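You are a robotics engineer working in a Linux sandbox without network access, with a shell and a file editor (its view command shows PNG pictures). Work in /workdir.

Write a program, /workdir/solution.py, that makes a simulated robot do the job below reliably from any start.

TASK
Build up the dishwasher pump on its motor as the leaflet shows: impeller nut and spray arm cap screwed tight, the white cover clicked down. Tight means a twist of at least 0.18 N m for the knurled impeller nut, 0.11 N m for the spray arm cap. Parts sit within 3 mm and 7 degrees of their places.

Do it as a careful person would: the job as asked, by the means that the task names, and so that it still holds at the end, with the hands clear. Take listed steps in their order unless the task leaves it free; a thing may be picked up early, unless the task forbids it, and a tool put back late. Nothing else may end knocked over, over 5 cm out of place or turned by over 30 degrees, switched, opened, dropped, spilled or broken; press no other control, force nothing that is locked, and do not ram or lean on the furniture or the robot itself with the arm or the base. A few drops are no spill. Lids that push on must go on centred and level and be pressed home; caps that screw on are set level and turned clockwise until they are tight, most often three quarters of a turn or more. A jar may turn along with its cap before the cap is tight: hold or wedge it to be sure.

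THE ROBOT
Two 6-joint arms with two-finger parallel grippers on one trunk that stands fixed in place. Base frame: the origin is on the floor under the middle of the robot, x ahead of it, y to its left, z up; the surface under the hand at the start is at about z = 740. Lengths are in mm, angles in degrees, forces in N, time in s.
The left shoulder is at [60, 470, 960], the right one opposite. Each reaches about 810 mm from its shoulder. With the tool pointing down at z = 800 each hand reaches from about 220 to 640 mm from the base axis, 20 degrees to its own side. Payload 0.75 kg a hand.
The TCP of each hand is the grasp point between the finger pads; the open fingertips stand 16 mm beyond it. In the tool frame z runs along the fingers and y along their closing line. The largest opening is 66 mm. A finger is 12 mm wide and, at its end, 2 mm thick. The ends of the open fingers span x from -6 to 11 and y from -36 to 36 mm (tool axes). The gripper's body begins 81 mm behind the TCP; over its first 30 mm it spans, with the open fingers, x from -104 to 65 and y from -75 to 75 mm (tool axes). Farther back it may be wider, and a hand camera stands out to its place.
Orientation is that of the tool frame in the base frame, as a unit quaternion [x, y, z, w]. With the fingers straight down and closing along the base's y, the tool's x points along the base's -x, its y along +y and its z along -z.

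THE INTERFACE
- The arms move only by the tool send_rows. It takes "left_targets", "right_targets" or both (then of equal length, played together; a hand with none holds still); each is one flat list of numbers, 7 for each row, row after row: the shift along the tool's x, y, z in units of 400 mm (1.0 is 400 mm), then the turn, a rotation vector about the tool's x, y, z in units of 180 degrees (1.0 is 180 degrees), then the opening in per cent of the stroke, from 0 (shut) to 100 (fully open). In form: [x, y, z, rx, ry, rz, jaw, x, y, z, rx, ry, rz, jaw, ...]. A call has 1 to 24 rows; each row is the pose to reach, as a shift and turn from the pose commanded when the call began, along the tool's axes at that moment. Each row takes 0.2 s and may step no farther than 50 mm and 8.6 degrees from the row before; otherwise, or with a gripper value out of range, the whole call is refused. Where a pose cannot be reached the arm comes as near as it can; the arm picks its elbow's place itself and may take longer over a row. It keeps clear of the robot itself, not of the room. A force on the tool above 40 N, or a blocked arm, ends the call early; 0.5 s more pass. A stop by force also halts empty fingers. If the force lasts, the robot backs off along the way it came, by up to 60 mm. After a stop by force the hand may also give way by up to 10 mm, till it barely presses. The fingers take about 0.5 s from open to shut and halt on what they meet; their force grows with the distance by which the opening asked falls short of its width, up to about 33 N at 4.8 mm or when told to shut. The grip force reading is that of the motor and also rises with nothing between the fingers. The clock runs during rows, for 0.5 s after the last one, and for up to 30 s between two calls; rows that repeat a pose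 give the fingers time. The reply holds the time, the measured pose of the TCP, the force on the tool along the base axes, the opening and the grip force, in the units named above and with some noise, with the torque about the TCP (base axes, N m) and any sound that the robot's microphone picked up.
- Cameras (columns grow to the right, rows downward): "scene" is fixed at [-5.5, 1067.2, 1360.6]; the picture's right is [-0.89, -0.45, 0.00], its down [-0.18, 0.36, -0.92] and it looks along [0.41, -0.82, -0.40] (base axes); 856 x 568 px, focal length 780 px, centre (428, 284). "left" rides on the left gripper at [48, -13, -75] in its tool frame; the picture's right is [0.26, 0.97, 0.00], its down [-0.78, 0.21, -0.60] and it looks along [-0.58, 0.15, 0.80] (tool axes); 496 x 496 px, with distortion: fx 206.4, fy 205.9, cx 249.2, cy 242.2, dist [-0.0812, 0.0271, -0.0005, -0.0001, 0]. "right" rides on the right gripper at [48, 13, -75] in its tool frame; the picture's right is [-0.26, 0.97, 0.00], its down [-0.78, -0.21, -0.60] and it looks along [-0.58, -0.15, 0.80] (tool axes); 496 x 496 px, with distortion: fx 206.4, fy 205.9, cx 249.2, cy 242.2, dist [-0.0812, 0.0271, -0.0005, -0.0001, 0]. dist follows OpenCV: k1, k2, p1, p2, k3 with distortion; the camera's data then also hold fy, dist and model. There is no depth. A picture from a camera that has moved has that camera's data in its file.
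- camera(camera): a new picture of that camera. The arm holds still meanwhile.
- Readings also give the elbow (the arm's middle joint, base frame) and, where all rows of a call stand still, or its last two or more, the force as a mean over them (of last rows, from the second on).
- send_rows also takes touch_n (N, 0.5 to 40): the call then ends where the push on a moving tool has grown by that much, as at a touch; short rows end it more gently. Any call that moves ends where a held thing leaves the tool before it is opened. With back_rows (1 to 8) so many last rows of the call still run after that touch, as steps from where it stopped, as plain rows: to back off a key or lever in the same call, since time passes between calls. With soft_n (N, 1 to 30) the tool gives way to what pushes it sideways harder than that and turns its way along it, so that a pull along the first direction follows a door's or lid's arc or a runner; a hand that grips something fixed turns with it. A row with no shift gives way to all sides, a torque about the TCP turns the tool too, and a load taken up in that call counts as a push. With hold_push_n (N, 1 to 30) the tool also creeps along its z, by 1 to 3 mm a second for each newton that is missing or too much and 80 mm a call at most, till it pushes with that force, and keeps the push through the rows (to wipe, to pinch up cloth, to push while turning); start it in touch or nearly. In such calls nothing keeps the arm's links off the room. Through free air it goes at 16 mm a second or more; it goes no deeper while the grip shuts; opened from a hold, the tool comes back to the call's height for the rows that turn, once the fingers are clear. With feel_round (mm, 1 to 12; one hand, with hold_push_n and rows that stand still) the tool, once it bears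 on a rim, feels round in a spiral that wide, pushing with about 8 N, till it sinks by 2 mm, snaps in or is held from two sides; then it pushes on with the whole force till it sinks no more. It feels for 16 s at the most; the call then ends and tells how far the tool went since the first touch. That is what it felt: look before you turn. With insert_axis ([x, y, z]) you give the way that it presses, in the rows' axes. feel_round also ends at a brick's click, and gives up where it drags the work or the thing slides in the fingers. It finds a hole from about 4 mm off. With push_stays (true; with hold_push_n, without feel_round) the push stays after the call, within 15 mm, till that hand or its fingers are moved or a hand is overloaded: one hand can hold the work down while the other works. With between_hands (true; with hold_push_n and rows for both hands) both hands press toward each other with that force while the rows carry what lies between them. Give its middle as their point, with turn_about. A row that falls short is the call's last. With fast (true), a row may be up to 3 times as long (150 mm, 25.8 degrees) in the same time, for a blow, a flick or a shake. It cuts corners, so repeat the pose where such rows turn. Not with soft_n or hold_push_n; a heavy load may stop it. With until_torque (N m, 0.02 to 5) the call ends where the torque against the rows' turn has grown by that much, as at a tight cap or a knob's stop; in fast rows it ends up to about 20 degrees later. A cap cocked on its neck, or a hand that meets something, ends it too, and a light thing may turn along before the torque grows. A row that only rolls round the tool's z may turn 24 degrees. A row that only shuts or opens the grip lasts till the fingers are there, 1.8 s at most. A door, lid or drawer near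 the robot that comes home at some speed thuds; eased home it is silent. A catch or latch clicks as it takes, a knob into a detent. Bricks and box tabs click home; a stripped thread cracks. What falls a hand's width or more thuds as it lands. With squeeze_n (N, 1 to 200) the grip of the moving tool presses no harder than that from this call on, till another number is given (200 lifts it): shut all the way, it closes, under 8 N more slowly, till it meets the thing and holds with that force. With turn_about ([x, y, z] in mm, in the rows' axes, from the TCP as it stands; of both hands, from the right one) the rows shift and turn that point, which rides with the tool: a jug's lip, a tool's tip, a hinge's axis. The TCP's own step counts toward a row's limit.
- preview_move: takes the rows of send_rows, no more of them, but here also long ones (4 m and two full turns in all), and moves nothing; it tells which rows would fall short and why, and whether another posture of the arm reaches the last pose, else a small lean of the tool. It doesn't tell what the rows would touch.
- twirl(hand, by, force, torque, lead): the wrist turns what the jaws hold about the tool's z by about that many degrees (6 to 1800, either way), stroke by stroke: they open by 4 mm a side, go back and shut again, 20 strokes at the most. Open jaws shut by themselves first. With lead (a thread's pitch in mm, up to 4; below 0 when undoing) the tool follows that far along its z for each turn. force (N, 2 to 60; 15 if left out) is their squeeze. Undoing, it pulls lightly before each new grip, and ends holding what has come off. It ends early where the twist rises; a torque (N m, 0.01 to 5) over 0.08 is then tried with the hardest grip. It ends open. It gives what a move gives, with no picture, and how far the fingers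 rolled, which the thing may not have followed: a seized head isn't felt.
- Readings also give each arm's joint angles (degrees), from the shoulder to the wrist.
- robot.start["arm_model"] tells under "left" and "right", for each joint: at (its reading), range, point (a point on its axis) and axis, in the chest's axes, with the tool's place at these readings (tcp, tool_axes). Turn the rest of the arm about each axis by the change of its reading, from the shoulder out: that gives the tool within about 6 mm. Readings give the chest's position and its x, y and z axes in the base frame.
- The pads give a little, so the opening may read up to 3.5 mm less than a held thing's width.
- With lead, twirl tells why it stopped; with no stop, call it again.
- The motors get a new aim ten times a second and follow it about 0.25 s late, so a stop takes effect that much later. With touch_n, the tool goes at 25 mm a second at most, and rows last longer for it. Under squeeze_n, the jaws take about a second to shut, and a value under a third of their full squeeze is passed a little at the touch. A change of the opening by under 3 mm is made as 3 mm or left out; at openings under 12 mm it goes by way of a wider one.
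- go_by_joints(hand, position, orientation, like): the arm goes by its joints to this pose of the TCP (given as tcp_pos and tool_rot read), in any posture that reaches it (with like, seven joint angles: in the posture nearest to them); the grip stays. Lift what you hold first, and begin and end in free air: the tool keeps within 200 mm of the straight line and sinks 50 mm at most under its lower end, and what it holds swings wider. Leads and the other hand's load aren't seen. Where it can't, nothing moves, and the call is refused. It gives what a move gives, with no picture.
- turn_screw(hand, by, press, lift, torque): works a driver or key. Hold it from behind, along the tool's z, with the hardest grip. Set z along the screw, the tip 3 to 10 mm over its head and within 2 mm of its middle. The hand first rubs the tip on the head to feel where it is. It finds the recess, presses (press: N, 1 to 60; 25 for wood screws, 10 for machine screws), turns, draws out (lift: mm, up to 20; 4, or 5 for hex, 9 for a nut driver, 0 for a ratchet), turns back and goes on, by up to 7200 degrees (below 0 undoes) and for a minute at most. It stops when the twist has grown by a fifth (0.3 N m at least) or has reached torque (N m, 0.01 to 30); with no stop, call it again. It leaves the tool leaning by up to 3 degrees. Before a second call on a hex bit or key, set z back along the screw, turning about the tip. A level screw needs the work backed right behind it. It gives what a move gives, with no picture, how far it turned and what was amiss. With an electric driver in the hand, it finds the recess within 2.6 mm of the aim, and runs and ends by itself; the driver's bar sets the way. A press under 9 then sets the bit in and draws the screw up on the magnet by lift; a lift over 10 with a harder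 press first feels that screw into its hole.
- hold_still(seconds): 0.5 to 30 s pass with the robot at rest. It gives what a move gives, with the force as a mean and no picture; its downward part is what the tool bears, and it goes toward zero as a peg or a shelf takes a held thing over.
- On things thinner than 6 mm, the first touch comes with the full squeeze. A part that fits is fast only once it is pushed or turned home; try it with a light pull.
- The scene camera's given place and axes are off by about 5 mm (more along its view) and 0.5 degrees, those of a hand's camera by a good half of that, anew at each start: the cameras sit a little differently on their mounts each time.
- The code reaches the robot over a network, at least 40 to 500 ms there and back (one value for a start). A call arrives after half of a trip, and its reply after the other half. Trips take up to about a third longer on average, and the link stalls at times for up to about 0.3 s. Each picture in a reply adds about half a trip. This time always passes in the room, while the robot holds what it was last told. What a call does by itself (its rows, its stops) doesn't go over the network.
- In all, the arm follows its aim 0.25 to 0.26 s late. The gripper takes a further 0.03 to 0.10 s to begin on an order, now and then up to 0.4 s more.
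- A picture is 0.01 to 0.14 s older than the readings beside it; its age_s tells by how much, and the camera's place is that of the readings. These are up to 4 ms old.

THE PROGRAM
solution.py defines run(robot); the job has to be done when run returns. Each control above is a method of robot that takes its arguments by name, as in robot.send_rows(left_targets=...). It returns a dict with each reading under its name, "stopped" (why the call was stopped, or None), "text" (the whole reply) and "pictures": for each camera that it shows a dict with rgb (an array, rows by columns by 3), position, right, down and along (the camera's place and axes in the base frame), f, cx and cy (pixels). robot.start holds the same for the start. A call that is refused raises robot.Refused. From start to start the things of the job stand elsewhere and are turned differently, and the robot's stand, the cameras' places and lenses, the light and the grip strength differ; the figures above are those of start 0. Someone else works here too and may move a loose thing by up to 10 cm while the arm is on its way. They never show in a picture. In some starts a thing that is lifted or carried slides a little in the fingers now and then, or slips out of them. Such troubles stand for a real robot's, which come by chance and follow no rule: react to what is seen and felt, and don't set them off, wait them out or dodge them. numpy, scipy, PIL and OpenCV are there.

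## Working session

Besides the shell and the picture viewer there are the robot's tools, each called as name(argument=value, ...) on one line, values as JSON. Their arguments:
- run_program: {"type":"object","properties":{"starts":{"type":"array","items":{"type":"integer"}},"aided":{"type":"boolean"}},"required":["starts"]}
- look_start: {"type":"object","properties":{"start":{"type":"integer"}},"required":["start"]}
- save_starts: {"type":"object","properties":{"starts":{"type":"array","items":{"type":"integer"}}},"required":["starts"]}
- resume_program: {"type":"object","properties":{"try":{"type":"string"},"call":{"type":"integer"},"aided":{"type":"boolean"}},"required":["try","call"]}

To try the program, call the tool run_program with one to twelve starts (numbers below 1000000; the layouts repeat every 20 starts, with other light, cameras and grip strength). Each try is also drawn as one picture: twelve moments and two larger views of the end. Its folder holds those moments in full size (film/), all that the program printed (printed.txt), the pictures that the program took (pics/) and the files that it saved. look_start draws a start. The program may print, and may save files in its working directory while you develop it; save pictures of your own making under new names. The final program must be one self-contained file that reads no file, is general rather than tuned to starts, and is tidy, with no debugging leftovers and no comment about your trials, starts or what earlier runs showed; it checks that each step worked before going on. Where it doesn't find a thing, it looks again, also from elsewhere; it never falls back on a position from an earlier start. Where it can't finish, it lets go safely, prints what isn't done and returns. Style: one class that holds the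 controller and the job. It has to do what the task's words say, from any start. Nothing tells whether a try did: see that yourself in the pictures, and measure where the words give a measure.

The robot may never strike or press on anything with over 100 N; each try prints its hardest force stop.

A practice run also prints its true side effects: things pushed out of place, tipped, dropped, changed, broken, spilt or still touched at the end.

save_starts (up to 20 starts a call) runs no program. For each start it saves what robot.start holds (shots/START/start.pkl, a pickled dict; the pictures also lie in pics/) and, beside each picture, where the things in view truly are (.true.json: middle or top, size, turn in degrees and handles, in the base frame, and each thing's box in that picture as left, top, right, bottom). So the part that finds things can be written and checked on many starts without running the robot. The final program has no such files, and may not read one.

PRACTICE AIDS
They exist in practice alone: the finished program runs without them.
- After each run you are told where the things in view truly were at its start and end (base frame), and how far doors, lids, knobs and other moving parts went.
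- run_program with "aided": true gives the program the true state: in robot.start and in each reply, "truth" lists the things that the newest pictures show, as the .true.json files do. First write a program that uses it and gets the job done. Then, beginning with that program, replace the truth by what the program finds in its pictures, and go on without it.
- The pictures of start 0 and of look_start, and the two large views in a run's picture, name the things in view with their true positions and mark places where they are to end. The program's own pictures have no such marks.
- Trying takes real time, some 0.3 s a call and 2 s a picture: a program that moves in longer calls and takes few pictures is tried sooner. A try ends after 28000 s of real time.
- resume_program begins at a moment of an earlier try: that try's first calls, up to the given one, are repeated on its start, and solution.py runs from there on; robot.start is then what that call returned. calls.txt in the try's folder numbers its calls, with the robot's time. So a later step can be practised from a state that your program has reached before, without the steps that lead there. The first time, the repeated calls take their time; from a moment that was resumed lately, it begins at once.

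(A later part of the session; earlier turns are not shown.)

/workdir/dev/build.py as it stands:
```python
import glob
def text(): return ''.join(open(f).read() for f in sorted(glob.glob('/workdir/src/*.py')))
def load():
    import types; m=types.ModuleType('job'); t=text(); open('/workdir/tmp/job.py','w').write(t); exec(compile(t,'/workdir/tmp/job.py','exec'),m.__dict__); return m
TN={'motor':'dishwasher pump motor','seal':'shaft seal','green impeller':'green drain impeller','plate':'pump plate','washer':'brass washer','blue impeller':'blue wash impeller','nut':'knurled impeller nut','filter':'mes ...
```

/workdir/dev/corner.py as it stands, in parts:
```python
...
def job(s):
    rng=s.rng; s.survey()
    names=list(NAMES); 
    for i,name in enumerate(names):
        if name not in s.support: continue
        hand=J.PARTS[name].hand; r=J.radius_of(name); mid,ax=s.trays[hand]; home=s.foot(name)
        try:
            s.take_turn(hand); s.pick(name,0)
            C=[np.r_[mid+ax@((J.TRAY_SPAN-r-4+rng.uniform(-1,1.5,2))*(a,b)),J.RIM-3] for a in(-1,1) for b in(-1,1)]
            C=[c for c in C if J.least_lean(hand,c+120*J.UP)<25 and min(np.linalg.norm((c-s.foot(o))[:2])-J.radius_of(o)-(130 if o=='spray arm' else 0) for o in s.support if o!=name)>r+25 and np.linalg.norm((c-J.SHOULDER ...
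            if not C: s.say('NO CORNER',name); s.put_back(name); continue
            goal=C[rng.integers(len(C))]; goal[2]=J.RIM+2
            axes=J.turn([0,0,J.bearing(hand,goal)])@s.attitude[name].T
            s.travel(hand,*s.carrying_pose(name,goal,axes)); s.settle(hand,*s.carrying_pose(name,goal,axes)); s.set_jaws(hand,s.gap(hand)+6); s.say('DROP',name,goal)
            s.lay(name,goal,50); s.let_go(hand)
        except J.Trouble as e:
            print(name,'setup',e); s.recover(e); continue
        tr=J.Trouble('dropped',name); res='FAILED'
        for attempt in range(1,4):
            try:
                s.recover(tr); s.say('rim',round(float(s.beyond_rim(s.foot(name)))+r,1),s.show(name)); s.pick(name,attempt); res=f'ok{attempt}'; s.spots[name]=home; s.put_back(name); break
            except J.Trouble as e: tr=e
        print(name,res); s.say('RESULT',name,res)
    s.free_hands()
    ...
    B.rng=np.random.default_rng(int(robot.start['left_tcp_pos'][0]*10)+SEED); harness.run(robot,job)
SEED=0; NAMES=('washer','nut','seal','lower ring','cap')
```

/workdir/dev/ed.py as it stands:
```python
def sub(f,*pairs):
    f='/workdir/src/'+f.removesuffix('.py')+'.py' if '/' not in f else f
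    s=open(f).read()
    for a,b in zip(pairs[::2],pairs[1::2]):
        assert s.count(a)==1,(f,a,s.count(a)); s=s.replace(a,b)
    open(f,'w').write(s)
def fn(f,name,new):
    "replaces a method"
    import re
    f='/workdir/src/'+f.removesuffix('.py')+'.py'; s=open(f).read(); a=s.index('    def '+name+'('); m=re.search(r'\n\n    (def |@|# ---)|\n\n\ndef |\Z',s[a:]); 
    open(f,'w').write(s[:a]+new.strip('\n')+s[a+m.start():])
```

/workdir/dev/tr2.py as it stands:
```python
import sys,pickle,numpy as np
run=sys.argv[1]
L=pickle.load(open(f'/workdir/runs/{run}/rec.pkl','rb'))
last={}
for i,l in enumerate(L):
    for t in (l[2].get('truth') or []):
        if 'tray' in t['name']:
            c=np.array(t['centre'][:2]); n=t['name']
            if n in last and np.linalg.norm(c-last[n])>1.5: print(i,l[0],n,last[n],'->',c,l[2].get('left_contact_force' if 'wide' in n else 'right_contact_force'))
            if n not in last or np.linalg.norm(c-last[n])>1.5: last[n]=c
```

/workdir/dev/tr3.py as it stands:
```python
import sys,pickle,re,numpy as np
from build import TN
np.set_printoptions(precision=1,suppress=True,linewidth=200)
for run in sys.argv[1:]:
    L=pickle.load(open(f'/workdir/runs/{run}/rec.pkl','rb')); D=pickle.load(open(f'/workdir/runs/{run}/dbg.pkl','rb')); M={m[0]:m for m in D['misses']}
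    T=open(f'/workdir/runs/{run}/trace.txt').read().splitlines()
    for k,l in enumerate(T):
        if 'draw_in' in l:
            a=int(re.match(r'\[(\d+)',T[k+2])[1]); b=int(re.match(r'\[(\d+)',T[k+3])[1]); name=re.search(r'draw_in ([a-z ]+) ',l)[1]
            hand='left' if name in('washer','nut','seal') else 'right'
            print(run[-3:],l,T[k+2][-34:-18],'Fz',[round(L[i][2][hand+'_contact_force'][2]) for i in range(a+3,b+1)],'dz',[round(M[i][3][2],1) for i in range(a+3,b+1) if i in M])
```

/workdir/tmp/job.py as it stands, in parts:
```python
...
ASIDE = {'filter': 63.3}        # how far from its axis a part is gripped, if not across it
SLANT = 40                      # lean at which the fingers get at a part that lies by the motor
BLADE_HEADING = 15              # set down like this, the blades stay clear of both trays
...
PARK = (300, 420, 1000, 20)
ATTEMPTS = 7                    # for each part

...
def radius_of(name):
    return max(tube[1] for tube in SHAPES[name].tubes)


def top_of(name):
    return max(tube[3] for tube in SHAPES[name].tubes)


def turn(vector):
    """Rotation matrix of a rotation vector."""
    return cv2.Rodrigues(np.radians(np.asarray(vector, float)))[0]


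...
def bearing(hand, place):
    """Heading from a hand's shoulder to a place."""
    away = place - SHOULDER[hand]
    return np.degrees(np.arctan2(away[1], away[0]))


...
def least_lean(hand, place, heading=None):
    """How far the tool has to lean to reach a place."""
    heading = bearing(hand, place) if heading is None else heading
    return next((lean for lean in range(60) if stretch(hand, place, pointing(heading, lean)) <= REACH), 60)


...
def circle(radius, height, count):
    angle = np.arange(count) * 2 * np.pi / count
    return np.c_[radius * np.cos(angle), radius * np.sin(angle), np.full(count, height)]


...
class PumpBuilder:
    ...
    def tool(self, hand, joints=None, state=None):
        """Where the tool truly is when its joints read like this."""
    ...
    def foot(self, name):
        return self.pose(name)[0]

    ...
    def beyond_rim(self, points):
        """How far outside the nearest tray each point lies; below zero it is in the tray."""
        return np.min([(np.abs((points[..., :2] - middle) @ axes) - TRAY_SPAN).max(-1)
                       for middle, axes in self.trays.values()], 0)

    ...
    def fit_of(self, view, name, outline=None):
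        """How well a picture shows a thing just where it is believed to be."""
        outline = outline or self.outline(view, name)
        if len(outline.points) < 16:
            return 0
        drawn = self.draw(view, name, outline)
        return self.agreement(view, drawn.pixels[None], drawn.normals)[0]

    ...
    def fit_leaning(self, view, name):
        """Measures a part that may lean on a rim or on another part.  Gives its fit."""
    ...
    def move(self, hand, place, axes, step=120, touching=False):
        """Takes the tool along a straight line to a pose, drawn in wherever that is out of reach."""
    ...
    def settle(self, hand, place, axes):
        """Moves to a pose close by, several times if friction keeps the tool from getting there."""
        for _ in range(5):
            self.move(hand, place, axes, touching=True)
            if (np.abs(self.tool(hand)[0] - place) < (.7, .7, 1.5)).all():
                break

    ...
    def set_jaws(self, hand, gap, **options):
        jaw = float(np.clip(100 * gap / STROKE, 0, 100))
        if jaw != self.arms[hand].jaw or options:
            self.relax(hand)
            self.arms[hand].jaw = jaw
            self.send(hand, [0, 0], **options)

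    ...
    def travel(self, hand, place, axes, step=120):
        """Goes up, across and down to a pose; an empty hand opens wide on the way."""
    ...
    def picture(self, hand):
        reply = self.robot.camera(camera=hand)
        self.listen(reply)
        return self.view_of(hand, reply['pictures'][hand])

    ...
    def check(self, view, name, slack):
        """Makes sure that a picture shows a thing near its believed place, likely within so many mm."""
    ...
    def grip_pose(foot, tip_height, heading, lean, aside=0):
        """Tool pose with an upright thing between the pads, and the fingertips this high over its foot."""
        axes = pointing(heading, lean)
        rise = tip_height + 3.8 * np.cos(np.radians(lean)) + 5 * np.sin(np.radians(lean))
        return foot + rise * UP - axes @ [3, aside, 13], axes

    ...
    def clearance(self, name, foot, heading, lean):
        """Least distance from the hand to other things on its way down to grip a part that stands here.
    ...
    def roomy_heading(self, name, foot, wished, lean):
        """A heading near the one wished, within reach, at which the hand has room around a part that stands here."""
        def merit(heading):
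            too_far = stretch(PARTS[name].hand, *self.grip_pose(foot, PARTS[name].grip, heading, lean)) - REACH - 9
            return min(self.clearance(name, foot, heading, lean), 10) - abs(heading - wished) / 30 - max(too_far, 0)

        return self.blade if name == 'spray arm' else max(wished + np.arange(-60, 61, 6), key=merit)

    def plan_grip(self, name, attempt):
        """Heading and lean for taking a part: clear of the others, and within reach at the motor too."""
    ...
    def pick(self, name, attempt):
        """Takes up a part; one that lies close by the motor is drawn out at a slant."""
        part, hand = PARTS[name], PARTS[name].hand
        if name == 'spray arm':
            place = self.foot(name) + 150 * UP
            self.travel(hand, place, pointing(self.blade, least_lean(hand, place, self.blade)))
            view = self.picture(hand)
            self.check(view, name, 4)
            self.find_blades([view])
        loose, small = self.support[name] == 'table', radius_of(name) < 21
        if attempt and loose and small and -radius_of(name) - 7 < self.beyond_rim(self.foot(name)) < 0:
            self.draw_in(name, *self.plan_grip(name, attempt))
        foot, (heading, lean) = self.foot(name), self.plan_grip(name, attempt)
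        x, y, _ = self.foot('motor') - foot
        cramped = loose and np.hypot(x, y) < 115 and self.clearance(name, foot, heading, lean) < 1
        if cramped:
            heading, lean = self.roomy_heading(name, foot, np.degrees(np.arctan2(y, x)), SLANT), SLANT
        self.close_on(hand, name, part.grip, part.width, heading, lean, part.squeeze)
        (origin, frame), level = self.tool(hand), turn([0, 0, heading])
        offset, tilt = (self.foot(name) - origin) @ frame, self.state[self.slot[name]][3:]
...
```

```bash
cd /workdir/dev; PYTHONPATH=. python3 - <<'E'
from ed import sub,fn
fn('e_job','draw_in','''
    def cornered(self, name, room):
        """Whether a part lies in a tray's corner, with less than this room to both rims."""
        beyond = [np.abs((self.foot(name)[:2] - middle) @ axes) - TRAY_SPAN for middle, axes in self.trays.values()]
        return any(-radius_of(name) - room < both.min() and both.max() < 0 for both in beyond)

    def draw_in(self, name, heading, lean):
        """Slides a part out of a tray's corner by the shut fingertips in its hole, not pressing on the tray."""
        hand = PARTS[name].hand

        def pose(above):
            return self.grip_pose(self.foot(name), top_of(name) + above, heading, lean)

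        def room(foot):
            return min(self.clearance(name, foot, heading, lean), -self.beyond_rim(foot) - radius_of(name))

        self.travel(hand, *pose(45))
        self.check(self.picture(hand), name, 4)
        self.set_jaws(hand, PARTS[name].width + 20)
        self.move(hand, *pose(8), step=25)
        self.check(self.picture(hand), name, 1)
        self.set_jaws(hand, 0)
        self.settle(hand, *pose(3))
        self.move(hand, *pose(-4), touching=True)
        way = max(circle(40, 0, 16), key=lambda way: room(self.foot(name) + way))
        place, axes = self.tool(hand)
        self.move(hand, place + way, axes, step=9, touching=True)
        self.move(hand, place + way + 12 * UP, axes, step=7, touching=True)
        self.lay(name, self.foot(name) + way, 10)
''')
sub('e_job','''        loose, small = self.support[name] == 'table', radius_of(name) < 21
        if attempt and loose and small and -radius_of(name) - 7 < self.beyond_rim(self.foot(name)) < 0:
''','''        loose = self.support[name] == 'table'
        if attempt and loose and name in FLAT and self.cornered(name, 14 + 2 * attempt):
''')
sub('a_head',"SLANT = 40 ","FLAT = ('seal', 'washer', 'nut', 'lower ring', 'upper ring')    # too low to be gripped above a tray's rim\nSLANT = 40 ","ATTEMPTS = 7 ","ATTEMPTS = 9 ")
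sub('/workdir/dev/corner.py',"NAMES=('washer','nut','seal','lower ring','cap')","NAMES=('washer','seal','nut','lower ring','cap')","range(1,4)","range(1,5)","SEED=0","SEED=1")
E
OMP_NUM_THREADS=1 python3 -c "import corner"
```

```text
(no output)
```

run_program(starts=[172,187,183,176], aided=true)

```text
start 172: the program ran to its end; ended at 776 s after 685 calls; force stops 0; side effects: none; picture: runs/079_start172/film.png
truly, at the start (base frame, mm): dishwasher pump motor middle [424.0, -51.0, 801.0], turned 142.0 degrees; shaft seal middle [369.0, 115.0, 748.0], turned -89.0 degrees; green drain impeller middle [364.0, 213.0, 758.0], turned -83.0 degrees; pump plate middle [391.0, 305.0, 750.0], turned -89.0 degrees; brass washer middle [439.0, 116.0, 748.0], turned -89.0 degrees; blue wash impeller middle [523.0, 147.0, 754.0], turned -89.0 degrees; mesh filter middle [574.0, 292.0, 766.0], turned 150.0 degrees; red bearing ring middle [461.0, -235.0, 748.0], turned -90.0 degrees; red bearing ring middle [351.0, -333.0, 748.0], turned 12.0 degrees; spray arm middle [499.0, -450.0, 753.0], turned -169.0 degrees; knurled impeller nut middle [603.0, 148.0, 750.0], turned -89.0 degrees; pump cover middle [571.0, -274.0, 795.0], turned -90.0 degrees; spray arm cap middle [381.0, -275.0, 757.0], turned -90.0 degrees; wide pump tray middle [482.0, 232.0, 746.0], turned -89.0 degrees
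truly, at the end (base frame, mm): dishwasher pump motor middle [424.0, -51.0, 801.0], turned 142.0 degrees; shaft seal middle [370.0, 114.0, 748.0], turned -34.0 degrees; green drain impeller middle [378.0, 214.0, 758.0], turned -86.0 degrees; pump plate middle [409.0, 305.0, 750.0], turned -92.0 degrees; brass washer middle [449.0, 112.0, 748.0], turned -26.0 degrees; blue wash impeller middle [533.0, 141.0, 754.0], turned -92.0 degrees; mesh filter middle [590.0, 281.0, 766.0], turned 148.0 degrees; red bearing ring middle [462.0, -235.0, 748.0], turned -104.0 degrees; red bearing ring middle [351.0, -334.0, 748.0], turned 12.0 degrees; spray arm middle [499.0, -450.0, 753.0], turned -169.0 degrees; knurled impeller nut middle [342.0, 374.0, 756.0], turned -72.0 degrees; pump cover middle [572.0, -275.0, 795.0], turned -90.0 degrees; spray arm cap middle [382.0, -275.0, 757.0], turned -120.0 degrees; spray arm tray middle [492.0, -335.0, 746.0], turned -90.0 degrees; wide pump tray middle [496.0, 227.0, 746.0], turned -92.0 degrees; yellow tea towel middle [765.0, -389.0, 770.0], its own corners [[695.0, -472.0, 741.0], [753.0, -341.0, 741.0], [714.0, -342.0, 742.0], [843.0, -486.0, 741.0]], 17% lying open
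washer ok1
205 seal ok2
350 387 424 460 nut FAILED
lower ring ok1
621 cap ok2
calls 686 clock 776.2 cpu 44

start 187: the program ran to its end; ended at 482 s after 438 calls; force stops 0; side effects: none; picture: runs/079_start187/film.png
truly, at the start (base frame, mm): dishwasher pump motor middle [484.0, 35.0, 801.0], turned 83.0 degrees; shaft seal middle [326.0, 173.0, 748.0], turned -89.0 degrees; green drain impeller middle [358.0, 258.0, 758.0], turned -153.0 degrees; pump plate middle [332.0, 392.0, 750.0], turned 12.0 degrees; brass washer middle [396.0, 174.0, 748.0], turned -89.0 degrees; blue wash impeller middle [480.0, 205.0, 754.0], turned -89.0 degrees; mesh filter middle [529.0, 367.0, 766.0], turned 158.0 degrees; red bearing ring middle [391.0, -140.0, 748.0], turned -92.0 degrees; red bearing ring middle [375.0, -231.0, 748.0], turned 49.0 degrees; spray arm middle [415.0, -326.0, 753.0], turned -2.0 degrees; knurled impeller nut middle [560.0, 205.0, 750.0], turned -89.0 degrees; pump cover middle [500.0, -183.0, 795.0], turned -92.0 degrees; spray arm cap middle [310.0, -177.0, 757.0], turned -92.0 degrees; spray arm tray middle [418.0, -241.0, 746.0], turned -92.0 degrees; wide pump tray middle [440.0, 289.0, 746.0], turned -89.0 degrees
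truly, at the end (base frame, mm): dishwasher pump motor middle [484.0, 35.0, 801.0], turned 83.0 degrees; shaft seal middle [301.0, 232.0, 748.0], turned -85.0 degrees; green drain impeller middle [358.0, 258.0, 758.0], turned -153.0 degrees; pump plate middle [332.0, 392.0, 750.0], turned 12.0 degrees; brass washer middle [396.0, 173.0, 748.0], turned -84.0 degrees; blue wash impeller middle [481.0, 205.0, 754.0], turned -89.0 degrees; mesh filter middle [529.0, 367.0, 766.0], turned 158.0 degrees; red bearing ring middle [391.0, -140.0, 748.0], turned -92.0 degrees; red bearing ring middle [373.0, -228.0, 748.0], turned 53.0 degrees; spray arm middle [415.0, -326.0, 753.0], turned -2.0 degrees; knurled impeller nut middle [561.0, 205.0, 750.0], turned -110.0 degrees; pump cover middle [499.0, -183.0, 795.0], turned -92.0 degrees; spray arm cap middle [308.0, -174.0, 757.0], turned -161.0 degrees; spray arm tray middle [418.0, -241.0, 746.0], turned -92.0 degrees; wide pump tray middle [440.0, 289.0, 746.0], turned -89.0 degrees; yellow tea towel middle [715.0, -289.0, 770.0], its own corners [[645.0, -372.0, 741.0], [703.0, -241.0, 741.0], [664.0, -242.0, 742.0], [793.0, -386.0, 741.0]], 17% lying open
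washer ok1
139 seal setup the seal is not where it was
nut ok1
lower ring ok1
cap ok1
calls 439 clock 481.7 cpu 18

start 183: the program ran to its end; ended at 714 s after 720 calls; force stops 0; side effects: none; picture: runs/079_start183/film.png
truly, at the start (base frame, mm): dishwasher pump motor middle [474.0, 49.0, 801.0], turned 25.0 degrees; shaft seal middle [310.0, 207.0, 748.0], turned -90.0 degrees; green drain impeller middle [308.0, 295.0, 758.0], turned -109.0 degrees; pump plate middle [340.0, 411.0, 750.0], turned 39.0 degrees; brass washer middle [380.0, 207.0, 748.0], turned -90.0 degrees; blue wash impeller middle [465.0, 237.0, 754.0], turned -90.0 degrees; mesh filter middle [495.0, 387.0, 766.0], turned -90.0 degrees; red bearing ring middle [395.0, -127.0, 748.0], turned -90.0 degrees; red bearing ring middle [421.0, -409.0, 744.0], turned 161.0 degrees; spray arm middle [425.0, -312.0, 753.0], turned 0.0 degrees; knurled impeller nut middle [545.0, 237.0, 750.0], turned -90.0 degrees; pump cover middle [505.0, -167.0, 795.0], turned -90.0 degrees; spray arm cap middle [315.0, -167.0, 757.0], turned -90.0 degrees; wide pump tray middle [425.0, 322.0, 746.0], turned -90.0 degrees; spray arm tray middle [425.0, -227.0, 746.0], turned -90.0 degrees; pump leaflet middle [720.0, 48.0, 873.0], turned -90.0 degrees
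truly, at the end (base frame, mm): dishwasher pump motor middle [474.0, 49.0, 801.0], turned 25.0 degrees; shaft seal middle [310.0, 207.0, 748.0], turned -148.0 degrees; green drain impeller middle [310.0, 296.0, 758.0], turned -109.0 degrees; pump plate middle [344.0, 412.0, 750.0], turned 39.0 degrees; brass washer middle [383.0, 207.0, 748.0], turned -86.0 degrees; blue wash impeller middle [467.0, 236.0, 754.0], turned -91.0 degrees; mesh filter middle [483.0, 373.0, 766.0], turned -91.0 degrees; red bearing ring middle [396.0, -127.0, 748.0], turned -89.0 degrees; spray arm middle [425.0, -312.0, 753.0], turned 0.0 degrees; knurled impeller nut middle [568.0, 438.0, 750.0], turned -62.0 degrees; pump cover middle [505.0, -167.0, 795.0], turned -90.0 degrees; spray arm cap middle [317.0, -165.0, 757.0], turned -145.0 degrees; spray arm tray middle [425.0, -227.0, 746.0], turned -90.0 degrees; wide pump tray middle [428.0, 322.0, 746.0], turned -91.0 degrees; yellow tea towel middle [715.0, -289.0, 770.0], its own corners [[645.0, -372.0, 741.0], [703.0, -241.0, 741.0], [664.0, -242.0, 742.0], [793.0, -386.0, 741.0]], 17% lying open
107 139 washer ok3
271 seal ok2
387 420 452 489 nut FAILED
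lower ring ok1
654 cap ok2
calls 721 clock 714.0 cpu 27

start 176: the program ran to its end; ended at 776 s after 607 calls; force stops 0; side effects: none; picture: runs/079_start176/film.png
truly, at the start (base frame, mm): dishwasher pump motor middle [459.0, 42.0, 801.0], turned 72.0 degrees; shaft seal middle [360.0, 207.0, 748.0], turned -90.0 degrees; green drain impeller middle [416.0, 283.0, 758.0], turned 28.0 degrees; pump plate middle [368.0, 400.0, 750.0], turned 180.0 degrees; brass washer middle [430.0, 207.0, 748.0], turned -90.0 degrees; blue wash impeller middle [515.0, 237.0, 754.0], turned -90.0 degrees; mesh filter middle [545.0, 387.0, 766.0], turned -90.0 degrees; red bearing ring middle [442.0, -130.0, 748.0], turned -91.0 degrees; red bearing ring middle [414.0, -249.0, 748.0], turned -75.0 degrees; spray arm middle [469.0, -315.0, 753.0], turned -1.0 degrees; knurled impeller nut middle [595.0, 237.0, 750.0], turned -90.0 degrees; pump cover middle [551.0, -171.0, 795.0], turned -91.0 degrees; spray arm cap middle [361.0, -168.0, 757.0], turned -91.0 degrees; spray arm tray middle [470.0, -230.0, 746.0], turned -91.0 degrees; wide pump tray middle [475.0, 322.0, 746.0], turned -90.0 degrees
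truly, at the end (base frame, mm): dishwasher pump motor middle [459.0, 42.0, 801.0], turned 72.0 degrees; shaft seal middle [363.0, 209.0, 748.0], turned -61.0 degrees; green drain impeller middle [420.0, 286.0, 758.0], turned 27.0 degrees; pump plate middle [374.0, 404.0, 750.0], turned 179.0 degrees; brass washer middle [434.0, 207.0, 748.0], turned -50.0 degrees; blue wash impeller middle [518.0, 238.0, 754.0], turned -91.0 degrees; mesh filter middle [546.0, 383.0, 766.0], turned -91.0 degrees; red bearing ring middle [442.0, -130.0, 748.0], turned -91.0 degrees; red bearing ring middle [413.0, -250.0, 748.0], turned -73.0 degrees; spray arm middle [469.0, -315.0, 753.0], turned -1.0 degrees; knurled impeller nut middle [630.0, 459.0, 750.0], turned -66.0 degrees; pump cover middle [552.0, -171.0, 795.0], turned -91.0 degrees; spray arm cap middle [364.0, -171.0, 757.0], turned -107.0 degrees; spray arm tray middle [471.0, -230.0, 746.0], turned -91.0 degrees; wide pump tray middle [480.0, 324.0, 746.0], turned -91.0 degrees; yellow tea towel middle [765.0, -289.0, 770.0], its own corners [[695.0, -372.0, 741.0], [753.0, -241.0, 741.0], [714.0, -242.0, 742.0], [843.0, -386.0, 741.0]], 17% lying open
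washer ok1
seal ok1
295 332 369 410 nut FAILED
lower ring ok1
cap ok1
calls 608 clock 776.3 cpu 21
```

```bash
cd /workdir/dev; for r in 172 187 183 176; do python3 tr2.py 079_start$r; done;  python3 tr3.py 079_start172 079_start187 079_start183 079_start176 | sed 's/np.float64//g; s/[()]//g'; for r in 172 183 176; do echo == $r; sed -n '/DROP nut/,/RESULT nut/p' ../runs/079_start$r/trace.txt | grep -vE "search|found|pick" | cut -c1-90; done; echo; sed -n '/DROP washer/,/RESULT washer/p;/DROP seal/,/RESULT seal/p' ../runs/079_start183/trace.txt | grep -vE "search|found|pick" | cut -c1-90
```

```text
226 go_by_joints wide pump tray [482. 232.] -> [485. 230.] [-4.1, 1.8, 3.5]
228 go_by_joints wide pump tray [485. 230.] -> [487. 230.] [-6.6, 1.2, 7.3]
229 go_by_joints wide pump tray [487. 230.] -> [491. 229.] [-4.7, 1.2, 3.7]
230 go_by_joints wide pump tray [491. 229.] -> [496. 227.] [-6.7, 1.3, 6.5]
124 go_by_joints wide pump tray [425. 322.] -> [427. 322.] [-2.8, 1.4, 12.0]
280 go_by_joints wide pump tray [475. 322.] -> [477. 322.] [-0.7, 2.1, 6.0]
353 go_by_joints wide pump tray [477. 322.] -> [479. 324.] [-0.7, 1.0, 13.6]
172 [71] draw_in washer -39.2 19  206 430 4 t0  Fz [1, 1, -2, -1, -2, -2, -1, -3, -2] dz [0.0, 0.5, 1.3, 0.4]
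172 [173] draw_in seal -43.1 19  -86 423 4 t0  Fz [1, -2, -2, 0, -2, 2, 1, 2, 4, 1, 1, -2, -2] dz [1.5, 0.8, 1.0, 1.3, 1.3, 2.8, 0.2, -1.2]
172 [209] draw_in seal 40.0 19  -81 416 4 t0  Fz [2, -2, -3, 5, 4, 5, 7, 4, 6, -2, -2] dz [0.2, -0.7, 0.0, 0.8, 1.3, -0.8]
172 [505] draw_in lower ring 49.3 8 -80 -148 3 t13  Fz [1, 2, 0, 0, 2, 0, 1, -3, -2] dz [-0.5, 0.4, -0.5, -1.5]
187 [72] draw_in washer -49.4 11  107 114 4 t0  Fz [-2, -1, 0, 4, -2, -1, -2, -1, -2, -2, -3] dz [0.4, 0.1, 0.4, 0.9, 0.1, 0.1]
187 [182] draw_in nut -47.3 11 -187 116 4 t0  Fz [1, -1, -1, 4, -1, 0, 2, 3, 2, -2, -2] dz [-0.1, -0.8, -0.2, 1.4, 0.6, -0.3]
187 [291] draw_in lower ring 46.4 24 -201 -142 4 t0  Fz [2, 1, 1, 2, 2, 3, 2, -2, -2] dz [0.1, 0.8, 1.1, -0.9]
183 [74] draw_in washer -41.9 8 105 416 2 t26  Fz [5, 7, 6, 6, 6, 16, 1, 2, -1, -1, 0, -2, -2] dz [4.1, 4.2, 4.2, 4.3, 4.2, 10.9, 0.1, -0.8]
183 [111] draw_in washer 41.9 8 104 414 2 t23  Fz [4, 12, -2, -1, -2, -2, -2, -1, -1] dz [1.2, 7.5, -0.2, -0.2]
183 [144] draw_in washer -30.3 8  105 413 4 t0  Fz [1, 9, 5, 3, 3, 2, 8, -2, -2] dz [0.3, 2.1, 1.6, -1.7]
183 [261] draw_in seal -45.8 8 -116 196 4 t0  Fz [] dz []
183 [358] draw_in nut -36.1 8  103 415 4 t0  Fz [1, 11, 0, -2, 0, 0, 1, -2, -2] dz [-0.9, 3.3, -0.1, -0.8]
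183 [391] draw_in nut 35.3 8  101 409 4 t0  Fz [1, 0, 6, 0, -2, 0, 1, 1, -1, -2] dz [0.7, 0.4, 3.1, 0.7, -0.7]
183 [424] draw_in nut -30.8 8  101 408 4 t0  Fz [0, 7, -2, -1, -1, 1, -1, -1, -2] dz [0.3, 3.3, -0.0, -0.0]
183 [456] draw_in nut 29.2 8  102 407 4 t0  Fz [2, 2, -2, -2, -1, -3, -1, -2, -1] dz [-0.2, 3.1, -0.4, -0.4]
183 [536] draw_in lower ring 46.8 27 -187 -145 4 t0  Fz [2, 1, 0, 0, 2, 1, 2, -2, -3] dz [0.9, 1.9, 0.8, -1.3]
176 [156] draw_in seal -57.9 13  152 140 4 t0  Fz [0, 0, -1, -1, 1, -2, -2, -1, -1, -1, -2, -2] dz [0.0, -1.2, 1.4, -0.6, 3.7, -1.4, -2.7]
176 [266] draw_in nut -49.2 8 166 420 3 t20  Fz [3, 6, 6, 0, 1, 1, 0, -2, -1] dz [1.0, 7.3, -0.0, 0.5]
176 [299] draw_in nut 46.7 8 169 419 3 t20  Fz [1, 8, -2, -1, -1, -1, -2, -2, -2] dz [-0.2, 6.5, 1.0, -0.3]
176 [340] draw_in nut -43.1 8 170 418 3 t19  Fz [3, 14, 7, 1, -1, -1, 1, -2, -1] dz [0.8, 7.1, 0.6, -1.4]
176 [373] draw_in nut 34.8 8  172 418 4 t0  Fz [1, 0, -2, -2, 1, 3, -2, -2, -1, -1, -2, -2, -2] dz [0.2, 0.0, -0.9, -1.4, 0.1, 3.2, -0.6, -0.2]
176 [460] draw_in lower ring 48.3 21 126 -133 2 t12  Fz [2, -1, 1, 1, 2, 3, 2, 3, -2, -2] dz [0.1, 0.8, 0.3, 0.6, -0.5]
== 172
[310] DROP nut [344.5 374.1 754. ]
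[350] TROUBLE the nut is nowhere to be seen
[387] TROUBLE the nut is nowhere to be seen
[424] TROUBLE the nut is nowhere to be seen
[460] TROUBLE the nut is nowhere to be seen
[460] RESULT nut FAILED
== 183
[347] DROP nut [574.  468.3 754. ]
[358]   103.2 417.5 4.0 t0.0 (103 415 4 t0) .70 m.00 g66.0 Fz-2
[358] rim -0.6 103.2 417.5 4.0 t0.0 (103 415 4 t0)
[358] draw_in nut -36.1 8
[362]   103.3 416.7 4.4 t0.1 (103 415 4 t0) .68 m.00 g66.0 Fz1
[367]   102.6 416.6 4.5 t0.4 (103 415 4 t0) .65 m.00 g45.1 Fz1
[378] close_on left head 7 lean 8
[387]   102.6 376.6 4.0 t0.0 (101 409 4 t0) .02 m.00 g66.0 Fz2
[387] TROUBLE the nut is not where it was
[391]   100.1 412.0 4.0 t0.0 (101 409 4 t0) .68 m.00 g66.0 Fz-2
[391] rim -3.7 100.1 412.0 4.0 t0.0 (101 409 4 t0)
[391] draw_in nut 35.3 8
[395]   99.4 409.5 4.6 t0.1 (101 409 4 t0) .70 m.00 g66.0 Fz1
[400]   98.9 409.0 4.7 t0.3 (101 409 4 t0) .64 m.00 g45.0 Fz1
[412] close_on left head 19 lean 8
[420]   98.9 369.0 4.0 t0.0 (101 408 4 t0) 0.03 m.00 g66.0 Fz1
[420] TROUBLE the nut is not where it was
[424]   101.5 411.2 4.0 t0.0 (101 408 4 t0) .67 m.00 g66.0 Fz-1
[424] rim -2.3 101.5 411.2 4.0 t0.0 (101 408 4 t0)
[424] draw_in nut -30.8 8
[427]   101.0 410.6 4.6 t0.2 (101 408 4 t0) .70 m.00 g66.0 Fz1
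[432]   100.4 410.4 4.6 t0.3 (101 408 4 t0) .67 m.00 g45.8 Fz1
[443] close_on left head 13 lean 8
[452]   100.4 370.4 4.0 t0.0 (102 407 4 t0) .01 m.00 g66.0 Fz1
[452] TROUBLE the nut is not where it was
[456]   100.6 410.7 4.0 t0.0 (102 407 4 t0) .69 m.00 g66.0 Fz-2
[456] rim -3.2 100.6 410.7 4.0 t0.0 (102 407 4 t0)
[456] draw_in nut 29.2 8
[460]   99.3 408.6 4.2 t0.1 (102 407 4 t0) .71 m.00 g66.0 Fz1
[465]   99.4 408.5 4.5 t0.1 (102 407 4 t0) .63 m.00 g45.0 Fz1
[476] close_on left head 31 lean 8
[484]   74.6 361.9 3.9 t0.2 (94 389 4 t0) 0.01 m.00 g65.8 Fz0
[489]   74.6 361.9 3.9 t0.2 (94 389 4 t0) 0.03 m.00 g45.3 Fz4
[489] TROUBLE the nut is not where it was
[489] RESULT nut FAILED
== 176
[255] DROP nut [627.9 458.5 754. ]
[266]   167.9 419.1 4.0 t0.0 (166 420 3 t20) .74 m.00 g65.5 Fz-2
[266] rim -3.8 167.9 419.1 4.0 t0.0 (166 420 3 t20)
[266] draw_in nut -49.2 8
[270]   170.4 416.9 4.0 t0.1 (166 420 3 t20) .48 m.00 g65.5 Fz1
[275]   170.7 417.1 5.1 t0.5 (166 420 3 t20) .38 m.00 g44.7 Fz0
[286] close_on left head 7 lean 8
[295]   170.7 377.1 4.0 t0.0 (169 419 3 t20) 0.01 m.00 g65.5 Fz1
[295] TROUBLE the nut is not where it was
[299]   168.5 418.7 4.0 t0.0 (169 419 3 t20) .71 m.00 g65.5 Fz-2
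[299] rim -4.1 168.5 418.7 4.0 t0.0 (169 419 3 t20)
[299] draw_in nut 46.7 8
[303]   168.4 418.6 4.0 t0.4 (169 419 3 t20) .44 m.00 g65.5 Fz1
[308]   168.6 418.6 3.8 t0.8 (169 419 3 t20) .36 m.00 g45.2 Fz0
[319] close_on left head 51 lean 8
[327]   141.4 417.0 4.1 t0.0 (170 418 3 t19) .18 m.00 g66.0 Fz1
[332]   141.4 417.0 4.1 t0.0 (170 418 3 t19) .16 m.00 g45.0 Fz1
[332] TROUBLE the nut is not where it was
[340]   173.7 421.0 4.0 t0.0 (170 418 3 t19) .71 m.00 g66.0 Fz-2
[340] rim -0.8 173.7 421.0 4.0 t0.0 (170 418 3 t19)
[340] draw_in nut -43.1 8
[344]   173.6 415.9 4.2 t0.3 (170 418 3 t19) .46 m.00 g66.0 Fz1
[349]   174.8 415.6 4.2 t0.2 (170 418 3 t19) .44 m.00 g45.0 Fz2
[360] close_on left head 0 lean 8
[369]   174.8 375.6 4.0 t0.0 (172 418 4 t0) .00 m.00 g66.0 Fz-0
[369] TROUBLE the nut is not where it was
[373]   174.5 420.2 4.0 t0.0 (172 418 4 t0) .68 m.00 g66.0 Fz-2
[373] rim 0.1 174.5 420.2 4.0 t0.0 (172 418 4 t0)
[373] draw_in nut 34.8 8
[377]   174.4 419.9 4.2 t0.2 (172 418 4 t0) .67 m.00 g66.0 Fz1
[382]   174.3 419.7 4.3 t0.4 (172 418 4 t0) .62 m.00 g45.0 Fz1
[397] close_on left head 31 lean 8
[405]   172.2 385.4 4.3 t0.0 (171 417 4 t0) .11 m.00 g66.0 Fz1
[410]   172.2 385.4 4.3 t0.0 (171 417 4 t0) .03 m.00 g45.8 Fz0
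[410] TROUBLE the nut is not where it was
[410] RESULT nut FAILED

[63] DROP washer [576.3 470.9 754. ]
[74]   101.5 417.5 4.0 t0.0 (105 416 2 t26) .75 m.00 g65.7 Fz-1
[74] rim -4.1 101.5 417.5 4.0 t0.0 (105 416 2 t26)
[74] draw_in washer -41.9 8
[78]   104.2 415.7 3.7 t0.2 (105 416 2 t26) .54 m.00 g65.7 Fz1
[83]   105.2 415.3 3.9 t0.3 (105 416 2 t26) .37 m.00 g43.4 Fz0
[98] close_on left head 1 lean 8
[107]   105.1 375.3 4.0 t0.0 (104 414 2 t23) 0.02 m.00 g66.0 Fz1
[107] TROUBLE the washer is not where it was
[111]   99.9 415.7 4.0 t0.0 (104 414 2 t23) .75 m.00 g66.0 Fz-1
[111] rim -5.3 99.9 415.7 4.0 t0.0 (104 414 2 t23)
[111] draw_in washer 41.9 8
[115]   100.4 415.5 3.8 t0.4 (104 414 2 t23) .57 m.00 g66.0 Fz1
[120]   100.0 415.7 3.7 t0.7 (104 414 2 t23) .47 m.00 g42.0 Fz2
[131] close_on left head 45 lean 8
[139]   71.8 387.4 4.0 t0.0 (105 413 4 t0) .00 m.00 g65.7 Fz1
[139] TROUBLE the washer is not where it was
[144]   102.4 414.3 4.0 t0.0 (105 413 4 t0) .74 m.00 g65.7 Fz-2
[144] rim -2.6 102.4 414.3 4.0 t0.0 (105 413 4 t0)
[144] draw_in washer -30.3 8
[147]   104.2 415.1 3.3 t0.2 (105 413 4 t0) .74 m.00 g65.7 Fz0
[152]   103.9 414.8 3.8 t0.4 (105 413 4 t0) .73 m.00 g42.4 Fz2
[163] close_on left head 1 lean 8
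[172]   102.3 386.3 3.6 t0.1 (104 385 4 t0) .68 m.00 g66.0 Fz1
[177]   101.9 385.9 4.3 t0.4 (104 385 4 t0) .64 m.00 g42.1 Fz2
[181]    shut 20.7 tool miss [-1.2  0.2 -0.2] F [-1.2, -1.3, 0.0]
[184]   101.7 386.1 39.2 t1.1 (104 385 39 t0) .57 m.00 g20.7 Fz-3
[184] put_back washer
[206] RESULT washer ok3
[234] DROP seal [282.9 188.  754. ]
[261]   -191.7 135.3 4.0 t0.0 (-190 137 4 t0) .29 m.00 g65.7 Fz0
[261] rim -3.8 -191.7 135.3 4.0 t0.0 (-190 137 4 t0)
[261] draw_in seal -45.8 8
[266]   -191.2 136.1 4.1 t0.3 (-190 137 4 t0) .67 m.52 g65.7 Fz1
[271]   -191.2 136.0 4.2 t0.3 (-116 196 4 t0) .08 m.55 g47.7 Fz1
[271] TROUBLE the seal is not where it was
[278]   -117.9 195.1 4.0 t0.0 (-116 196 4 t0) .50 m.54 g65.7 Fz-3
[278] rim -63.5 -117.9 195.1 4.0 t0.0 (-116 196 4 t0)
[278] close_on left head 5 lean 8
[282]   -117.7 195.3 3.8 t0.1 (-116 196 4 t0) .69 m.00 g65.7 Fz0
[287]   -117.4 195.2 3.6 t0.2 (-116 196 4 t0) .69 m.00 g47.9 Fz2
[292]    shut 25.9 tool miss [-0.4  0.3 -0. ] F [0.6, -0.1, -0.2]
[295]   -115.7 196.3 38.2 t0.4 (-116 196 39 t0) .64 m.00 g25.9 Fz-2
[295] put_back seal
[316] RESULT seal ok2
```

```bash
cd /workdir/dev; PYTHONPATH=. python3 - <<'E'
from ed import sub,fn
fn('e_job','draw_in','''
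    def draw_in(self, name):
        """Slides a part out of a tray's corner by the shut fingertips in its hole, not pressing on the tray."""
        hand, corner = PARTS[name].hand, self.foot(name)
        lean = max(25, least_lean(hand, corner + 60 * UP))
        heading = self.roomy_heading(name, corner, bearing(hand, corner), lean)

        def pose(above):
            foot, axes = self.pose(name)
            hole = foot + axes[:, 2] * top_of(name)
            return self.grip_pose(hole + turn([0, 0, heading]) @ [1.5, 0, 0], above, heading, lean)

        def room(foot):
            return min(self.clearance(name, foot, heading, lean), -self.beyond_rim(foot) - radius_of(name))

        self.travel(hand, *pose(45))
        view = self.picture(hand)
        self.check(view, name, 4)
        if self.fit_of(view, name) < .6:
            self.fit_leaning(view, name)
        self.set_jaws(hand, PARTS[name].width + 20)
        self.move(hand, *pose(8), step=25)
        self.check(self.picture(hand), name, 1)
        self.set_jaws(hand, 0)
        self.settle(hand, *pose(3))
        self.move(hand, *pose(-4.5), touching=True)
        way = max(circle(40, 0, 16), key=lambda way: room(corner + way))
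        place, axes = self.tool(hand)
        self.move(hand, place + way - .7 * UP, axes, step=9, touching=True)
        self.move(hand, place + way + 12 * UP, axes, step=7, touching=True)
        self.lay(name, corner + way, 10)
''')
sub('e_job',"self.draw_in(name, *self.plan_grip(name, attempt))","self.draw_in(name)")
sub('/workdir/dev/corner.py',"NAMES=('washer','seal','nut','lower ring','cap')","NAMES=('washer','nut','seal','nut')")
E
OMP_NUM_THREADS=1 python3 -c "import corner"
```

```text
(no output)
```

run_program(starts=[172,183,176,181], aided=true)

```text
start 172: the program ran to its end; ended at 509 s after 439 calls; force stops 0; side effects: none; picture: runs/080_start172/film.png
truly, at the start (base frame, mm): dishwasher pump motor middle [424.0, -51.0, 801.0], turned 142.0 degrees; shaft seal middle [369.0, 115.0, 748.0], turned -89.0 degrees; green drain impeller middle [364.0, 213.0, 758.0], turned -83.0 degrees; pump plate middle [391.0, 305.0, 750.0], turned -89.0 degrees; brass washer middle [439.0, 116.0, 748.0], turned -89.0 degrees; blue wash impeller middle [523.0, 147.0, 754.0], turned -89.0 degrees; mesh filter middle [574.0, 292.0, 766.0], turned 150.0 degrees; red bearing ring middle [461.0, -235.0, 748.0], turned -90.0 degrees; red bearing ring middle [351.0, -333.0, 748.0], turned 12.0 degrees; spray arm middle [499.0, -450.0, 753.0], turned -169.0 degrees; knurled impeller nut middle [603.0, 148.0, 750.0], turned -89.0 degrees; pump cover middle [571.0, -274.0, 795.0], turned -90.0 degrees; spray arm cap middle [381.0, -275.0, 757.0], turned -90.0 degrees; wide pump tray middle [482.0, 232.0, 746.0], turned -89.0 degrees
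truly, at the end (base frame, mm): dishwasher pump motor middle [424.0, -51.0, 801.0], turned 142.0 degrees; shaft seal middle [369.0, 115.0, 748.0], turned -99.0 degrees; green drain impeller middle [370.0, 219.0, 758.0], turned -83.0 degrees; pump plate middle [397.0, 311.0, 750.0], turned -89.0 degrees; brass washer middle [446.0, 122.0, 748.0], turned -29.0 degrees; blue wash impeller middle [529.0, 153.0, 754.0], turned -89.0 degrees; mesh filter middle [579.0, 295.0, 766.0], turned 150.0 degrees; red bearing ring middle [461.0, -235.0, 748.0], turned -90.0 degrees; red bearing ring middle [351.0, -333.0, 748.0], turned 12.0 degrees; spray arm middle [499.0, -450.0, 753.0], turned -169.0 degrees; knurled impeller nut middle [339.0, 379.0, 754.0], turned -58.0 degrees; pump cover middle [571.0, -274.0, 795.0], turned -90.0 degrees; spray arm cap middle [381.0, -275.0, 757.0], turned -90.0 degrees; wide pump tray middle [488.0, 238.0, 746.0], turned -89.0 degrees; spray arm tray middle [492.0, -335.0, 746.0], turned -90.0 degrees; nylon bearing ring middle [605.0, 605.0, 744.0], turned -90.0 degrees
104 washer ok2
249 256 292 299 nut FAILED
seal ok1
431 nut setup the nut is not where it was
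calls 440 clock 508.9 cpu 25

start 183: the program ran to its end; ended at 577 s after 568 calls; force stops 0; side effects: none; picture: runs/080_start183/film.png
truly, at the start (base frame, mm): dishwasher pump motor middle [474.0, 49.0, 801.0], turned 25.0 degrees; shaft seal middle [310.0, 207.0, 748.0], turned -90.0 degrees; green drain impeller middle [308.0, 295.0, 758.0], turned -109.0 degrees; pump plate middle [340.0, 411.0, 750.0], turned 39.0 degrees; brass washer middle [380.0, 207.0, 748.0], turned -90.0 degrees; blue wash impeller middle [465.0, 237.0, 754.0], turned -90.0 degrees; mesh filter middle [495.0, 387.0, 766.0], turned -90.0 degrees; red bearing ring middle [395.0, -127.0, 748.0], turned -90.0 degrees; red bearing ring middle [421.0, -409.0, 744.0], turned 161.0 degrees; spray arm middle [425.0, -312.0, 753.0], turned 0.0 degrees; knurled impeller nut middle [545.0, 237.0, 750.0], turned -90.0 degrees; pump cover middle [505.0, -167.0, 795.0], turned -90.0 degrees; spray arm cap middle [315.0, -167.0, 757.0], turned -90.0 degrees; wide pump tray middle [425.0, 322.0, 746.0], turned -90.0 degrees; spray arm tray middle [425.0, -227.0, 746.0], turned -90.0 degrees; pump leaflet middle [720.0, 48.0, 873.0], turned -90.0 degrees
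truly, at the end (base frame, mm): dishwasher pump motor middle [474.0, 49.0, 801.0], turned 25.0 degrees; shaft seal middle [312.0, 208.0, 748.0], turned -92.0 degrees; pump plate middle [345.0, 414.0, 750.0], turned 39.0 degrees; mesh filter middle [492.0, 385.0, 766.0], turned -88.0 degrees; red bearing ring middle [395.0, -127.0, 748.0], turned -90.0 degrees; red bearing ring middle [421.0, -409.0, 744.0], turned 161.0 degrees; spray arm middle [425.0, -312.0, 753.0], turned 0.0 degrees; knurled impeller nut middle [549.0, 240.0, 750.0], turned 118.0 degrees; pump cover middle [505.0, -167.0, 795.0], turned -90.0 degrees; spray arm cap middle [315.0, -167.0, 757.0], turned -90.0 degrees; wide pump tray middle [429.0, 324.0, 746.0], turned -90.0 degrees; pump leaflet middle [720.0, 48.0, 873.0], turned -90.0 degrees; spray arm tray middle [425.0, -227.0, 746.0], turned -90.0 degrees; ginger tin middle [385.0, -685.0, 778.0], turned -95.0 degrees; nutmeg tin middle [465.0, -685.0, 778.0], turned -84.0 degrees; swivel spout middle [650.0, 605.0, 792.0], turned -90.0 degrees
105 washer ok2
247 nut ok2
seal ok1
494 nut ok2
calls 569 clock 577.1 cpu 25

start 176: the program ran to its end; ended at 718 s after 541 calls; force stops 0; side effects: none; picture: runs/080_start176/film.png
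truly, at the start (base frame, mm): dishwasher pump motor middle [459.0, 42.0, 801.0], turned 72.0 degrees; shaft seal middle [360.0, 207.0, 748.0], turned -90.0 degrees; green drain impeller middle [416.0, 283.0, 758.0], turned 28.0 degrees; pump plate middle [368.0, 400.0, 750.0], turned 180.0 degrees; brass washer middle [430.0, 207.0, 748.0], turned -90.0 degrees; blue wash impeller middle [515.0, 237.0, 754.0], turned -90.0 degrees; mesh filter middle [545.0, 387.0, 766.0], turned -90.0 degrees; red bearing ring middle [442.0, -130.0, 748.0], turned -91.0 degrees; red bearing ring middle [414.0, -249.0, 748.0], turned -75.0 degrees; spray arm middle [469.0, -315.0, 753.0], turned -1.0 degrees; knurled impeller nut middle [595.0, 237.0, 750.0], turned -90.0 degrees; pump cover middle [551.0, -171.0, 795.0], turned -91.0 degrees; spray arm cap middle [361.0, -168.0, 757.0], turned -91.0 degrees; spray arm tray middle [470.0, -230.0, 746.0], turned -91.0 degrees; wide pump tray middle [475.0, 322.0, 746.0], turned -90.0 degrees
truly, at the end (base frame, mm): dishwasher pump motor middle [459.0, 42.0, 801.0], turned 72.0 degrees; shaft seal middle [624.0, 462.0, 748.0], turned -45.0 degrees; green drain impeller middle [416.0, 282.0, 758.0], turned 28.0 degrees; pump plate middle [369.0, 399.0, 750.0], turned 180.0 degrees; brass washer middle [430.0, 204.0, 748.0], turned -53.0 degrees; blue wash impeller middle [515.0, 235.0, 754.0], turned -90.0 degrees; mesh filter middle [544.0, 385.0, 766.0], turned -90.0 degrees; red bearing ring middle [442.0, -130.0, 748.0], turned -91.0 degrees; red bearing ring middle [414.0, -249.0, 748.0], turned -75.0 degrees; spray arm middle [469.0, -315.0, 753.0], turned -1.0 degrees; knurled impeller nut middle [624.0, 441.0, 757.0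], turned 4.0 degrees; pump cover middle [551.0, -171.0, 795.0], turned -91.0 degrees; spray arm cap middle [361.0, -168.0, 757.0], turned -91.0 degrees; pump leaflet middle [767.0, 34.0, 873.0], turned -90.0 degrees; spray arm tray middle [470.0, -230.0, 746.0], turned -91.0 degrees; wide pump tray middle [475.0, 320.0, 746.0], turned -91.0 degrees
washer ok1
nut ok1
263 299 335 371 seal FAILED
445 465 505 541 nut FAILED
calls 542 clock 717.5 cpu 60

start 181: the program ran to its end; ended at 534 s after 535 calls; force stops 0; side effects: none; picture: runs/080_start181/film.png
truly, at the start (base frame, mm): dishwasher pump motor middle [593.0, 70.0, 801.0], turned -84.0 degrees; shaft seal middle [410.0, 207.0, 748.0], turned -90.0 degrees; green drain impeller middle [420.0, 287.0, 758.0], turned -90.0 degrees; pump plate middle [447.0, 389.0, 750.0], turned -70.0 degrees; brass washer middle [480.0, 207.0, 748.0], turned -90.0 degrees; blue wash impeller middle [565.0, 237.0, 754.0], turned -90.0 degrees; mesh filter middle [595.0, 387.0, 766.0], turned -90.0 degrees; red bearing ring middle [503.0, -133.0, 748.0], turned -97.0 degrees; red bearing ring middle [409.0, -240.0, 748.0], turned 59.0 degrees; spray arm middle [511.0, -321.0, 753.0], turned -7.0 degrees; knurled impeller nut middle [645.0, 237.0, 750.0], turned -90.0 degrees; pump cover middle [607.0, -186.0, 795.0], turned -97.0 degrees; spray arm cap middle [419.0, -164.0, 757.0], turned -97.0 degrees; spray arm tray middle [521.0, -236.0, 746.0], turned -97.0 degrees; wide pump tray middle [525.0, 322.0, 746.0], turned -90.0 degrees
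truly, at the end (base frame, mm): dishwasher pump motor middle [593.0, 70.0, 801.0], turned -84.0 degrees; green drain impeller middle [428.0, 288.0, 758.0], turned -89.0 degrees; pump plate middle [452.0, 390.0, 750.0], turned -69.0 degrees; brass washer middle [491.0, 208.0, 748.0], turned -47.0 degrees; blue wash impeller middle [573.0, 240.0, 754.0], turned -89.0 degrees; mesh filter middle [596.0, 382.0, 766.0], turned -92.0 degrees; red bearing ring middle [503.0, -133.0, 748.0], turned -97.0 degrees; red bearing ring middle [409.0, -240.0, 748.0], turned 59.0 degrees; spray arm middle [511.0, -321.0, 753.0], turned -7.0 degrees; knurled impeller nut middle [647.0, 237.0, 750.0], turned 24.0 degrees; pump cover middle [607.0, -186.0, 795.0], turned -97.0 degrees; spray arm cap middle [419.0, -164.0, 757.0], turned -97.0 degrees; wide pump tray middle [531.0, 325.0, 746.0], turned -89.0 degrees; pump leaflet middle [820.0, 48.0, 873.0], turned -90.0 degrees; spray arm tray middle [521.0, -236.0, 746.0], turned -97.0 degrees; ginger tin middle [485.0, -685.0, 778.0], turned -95.0 degrees
116 washer ok2
239 nut ok2
seal ok1
nut ok1
calls 536 clock 533.5 cpu 25
```

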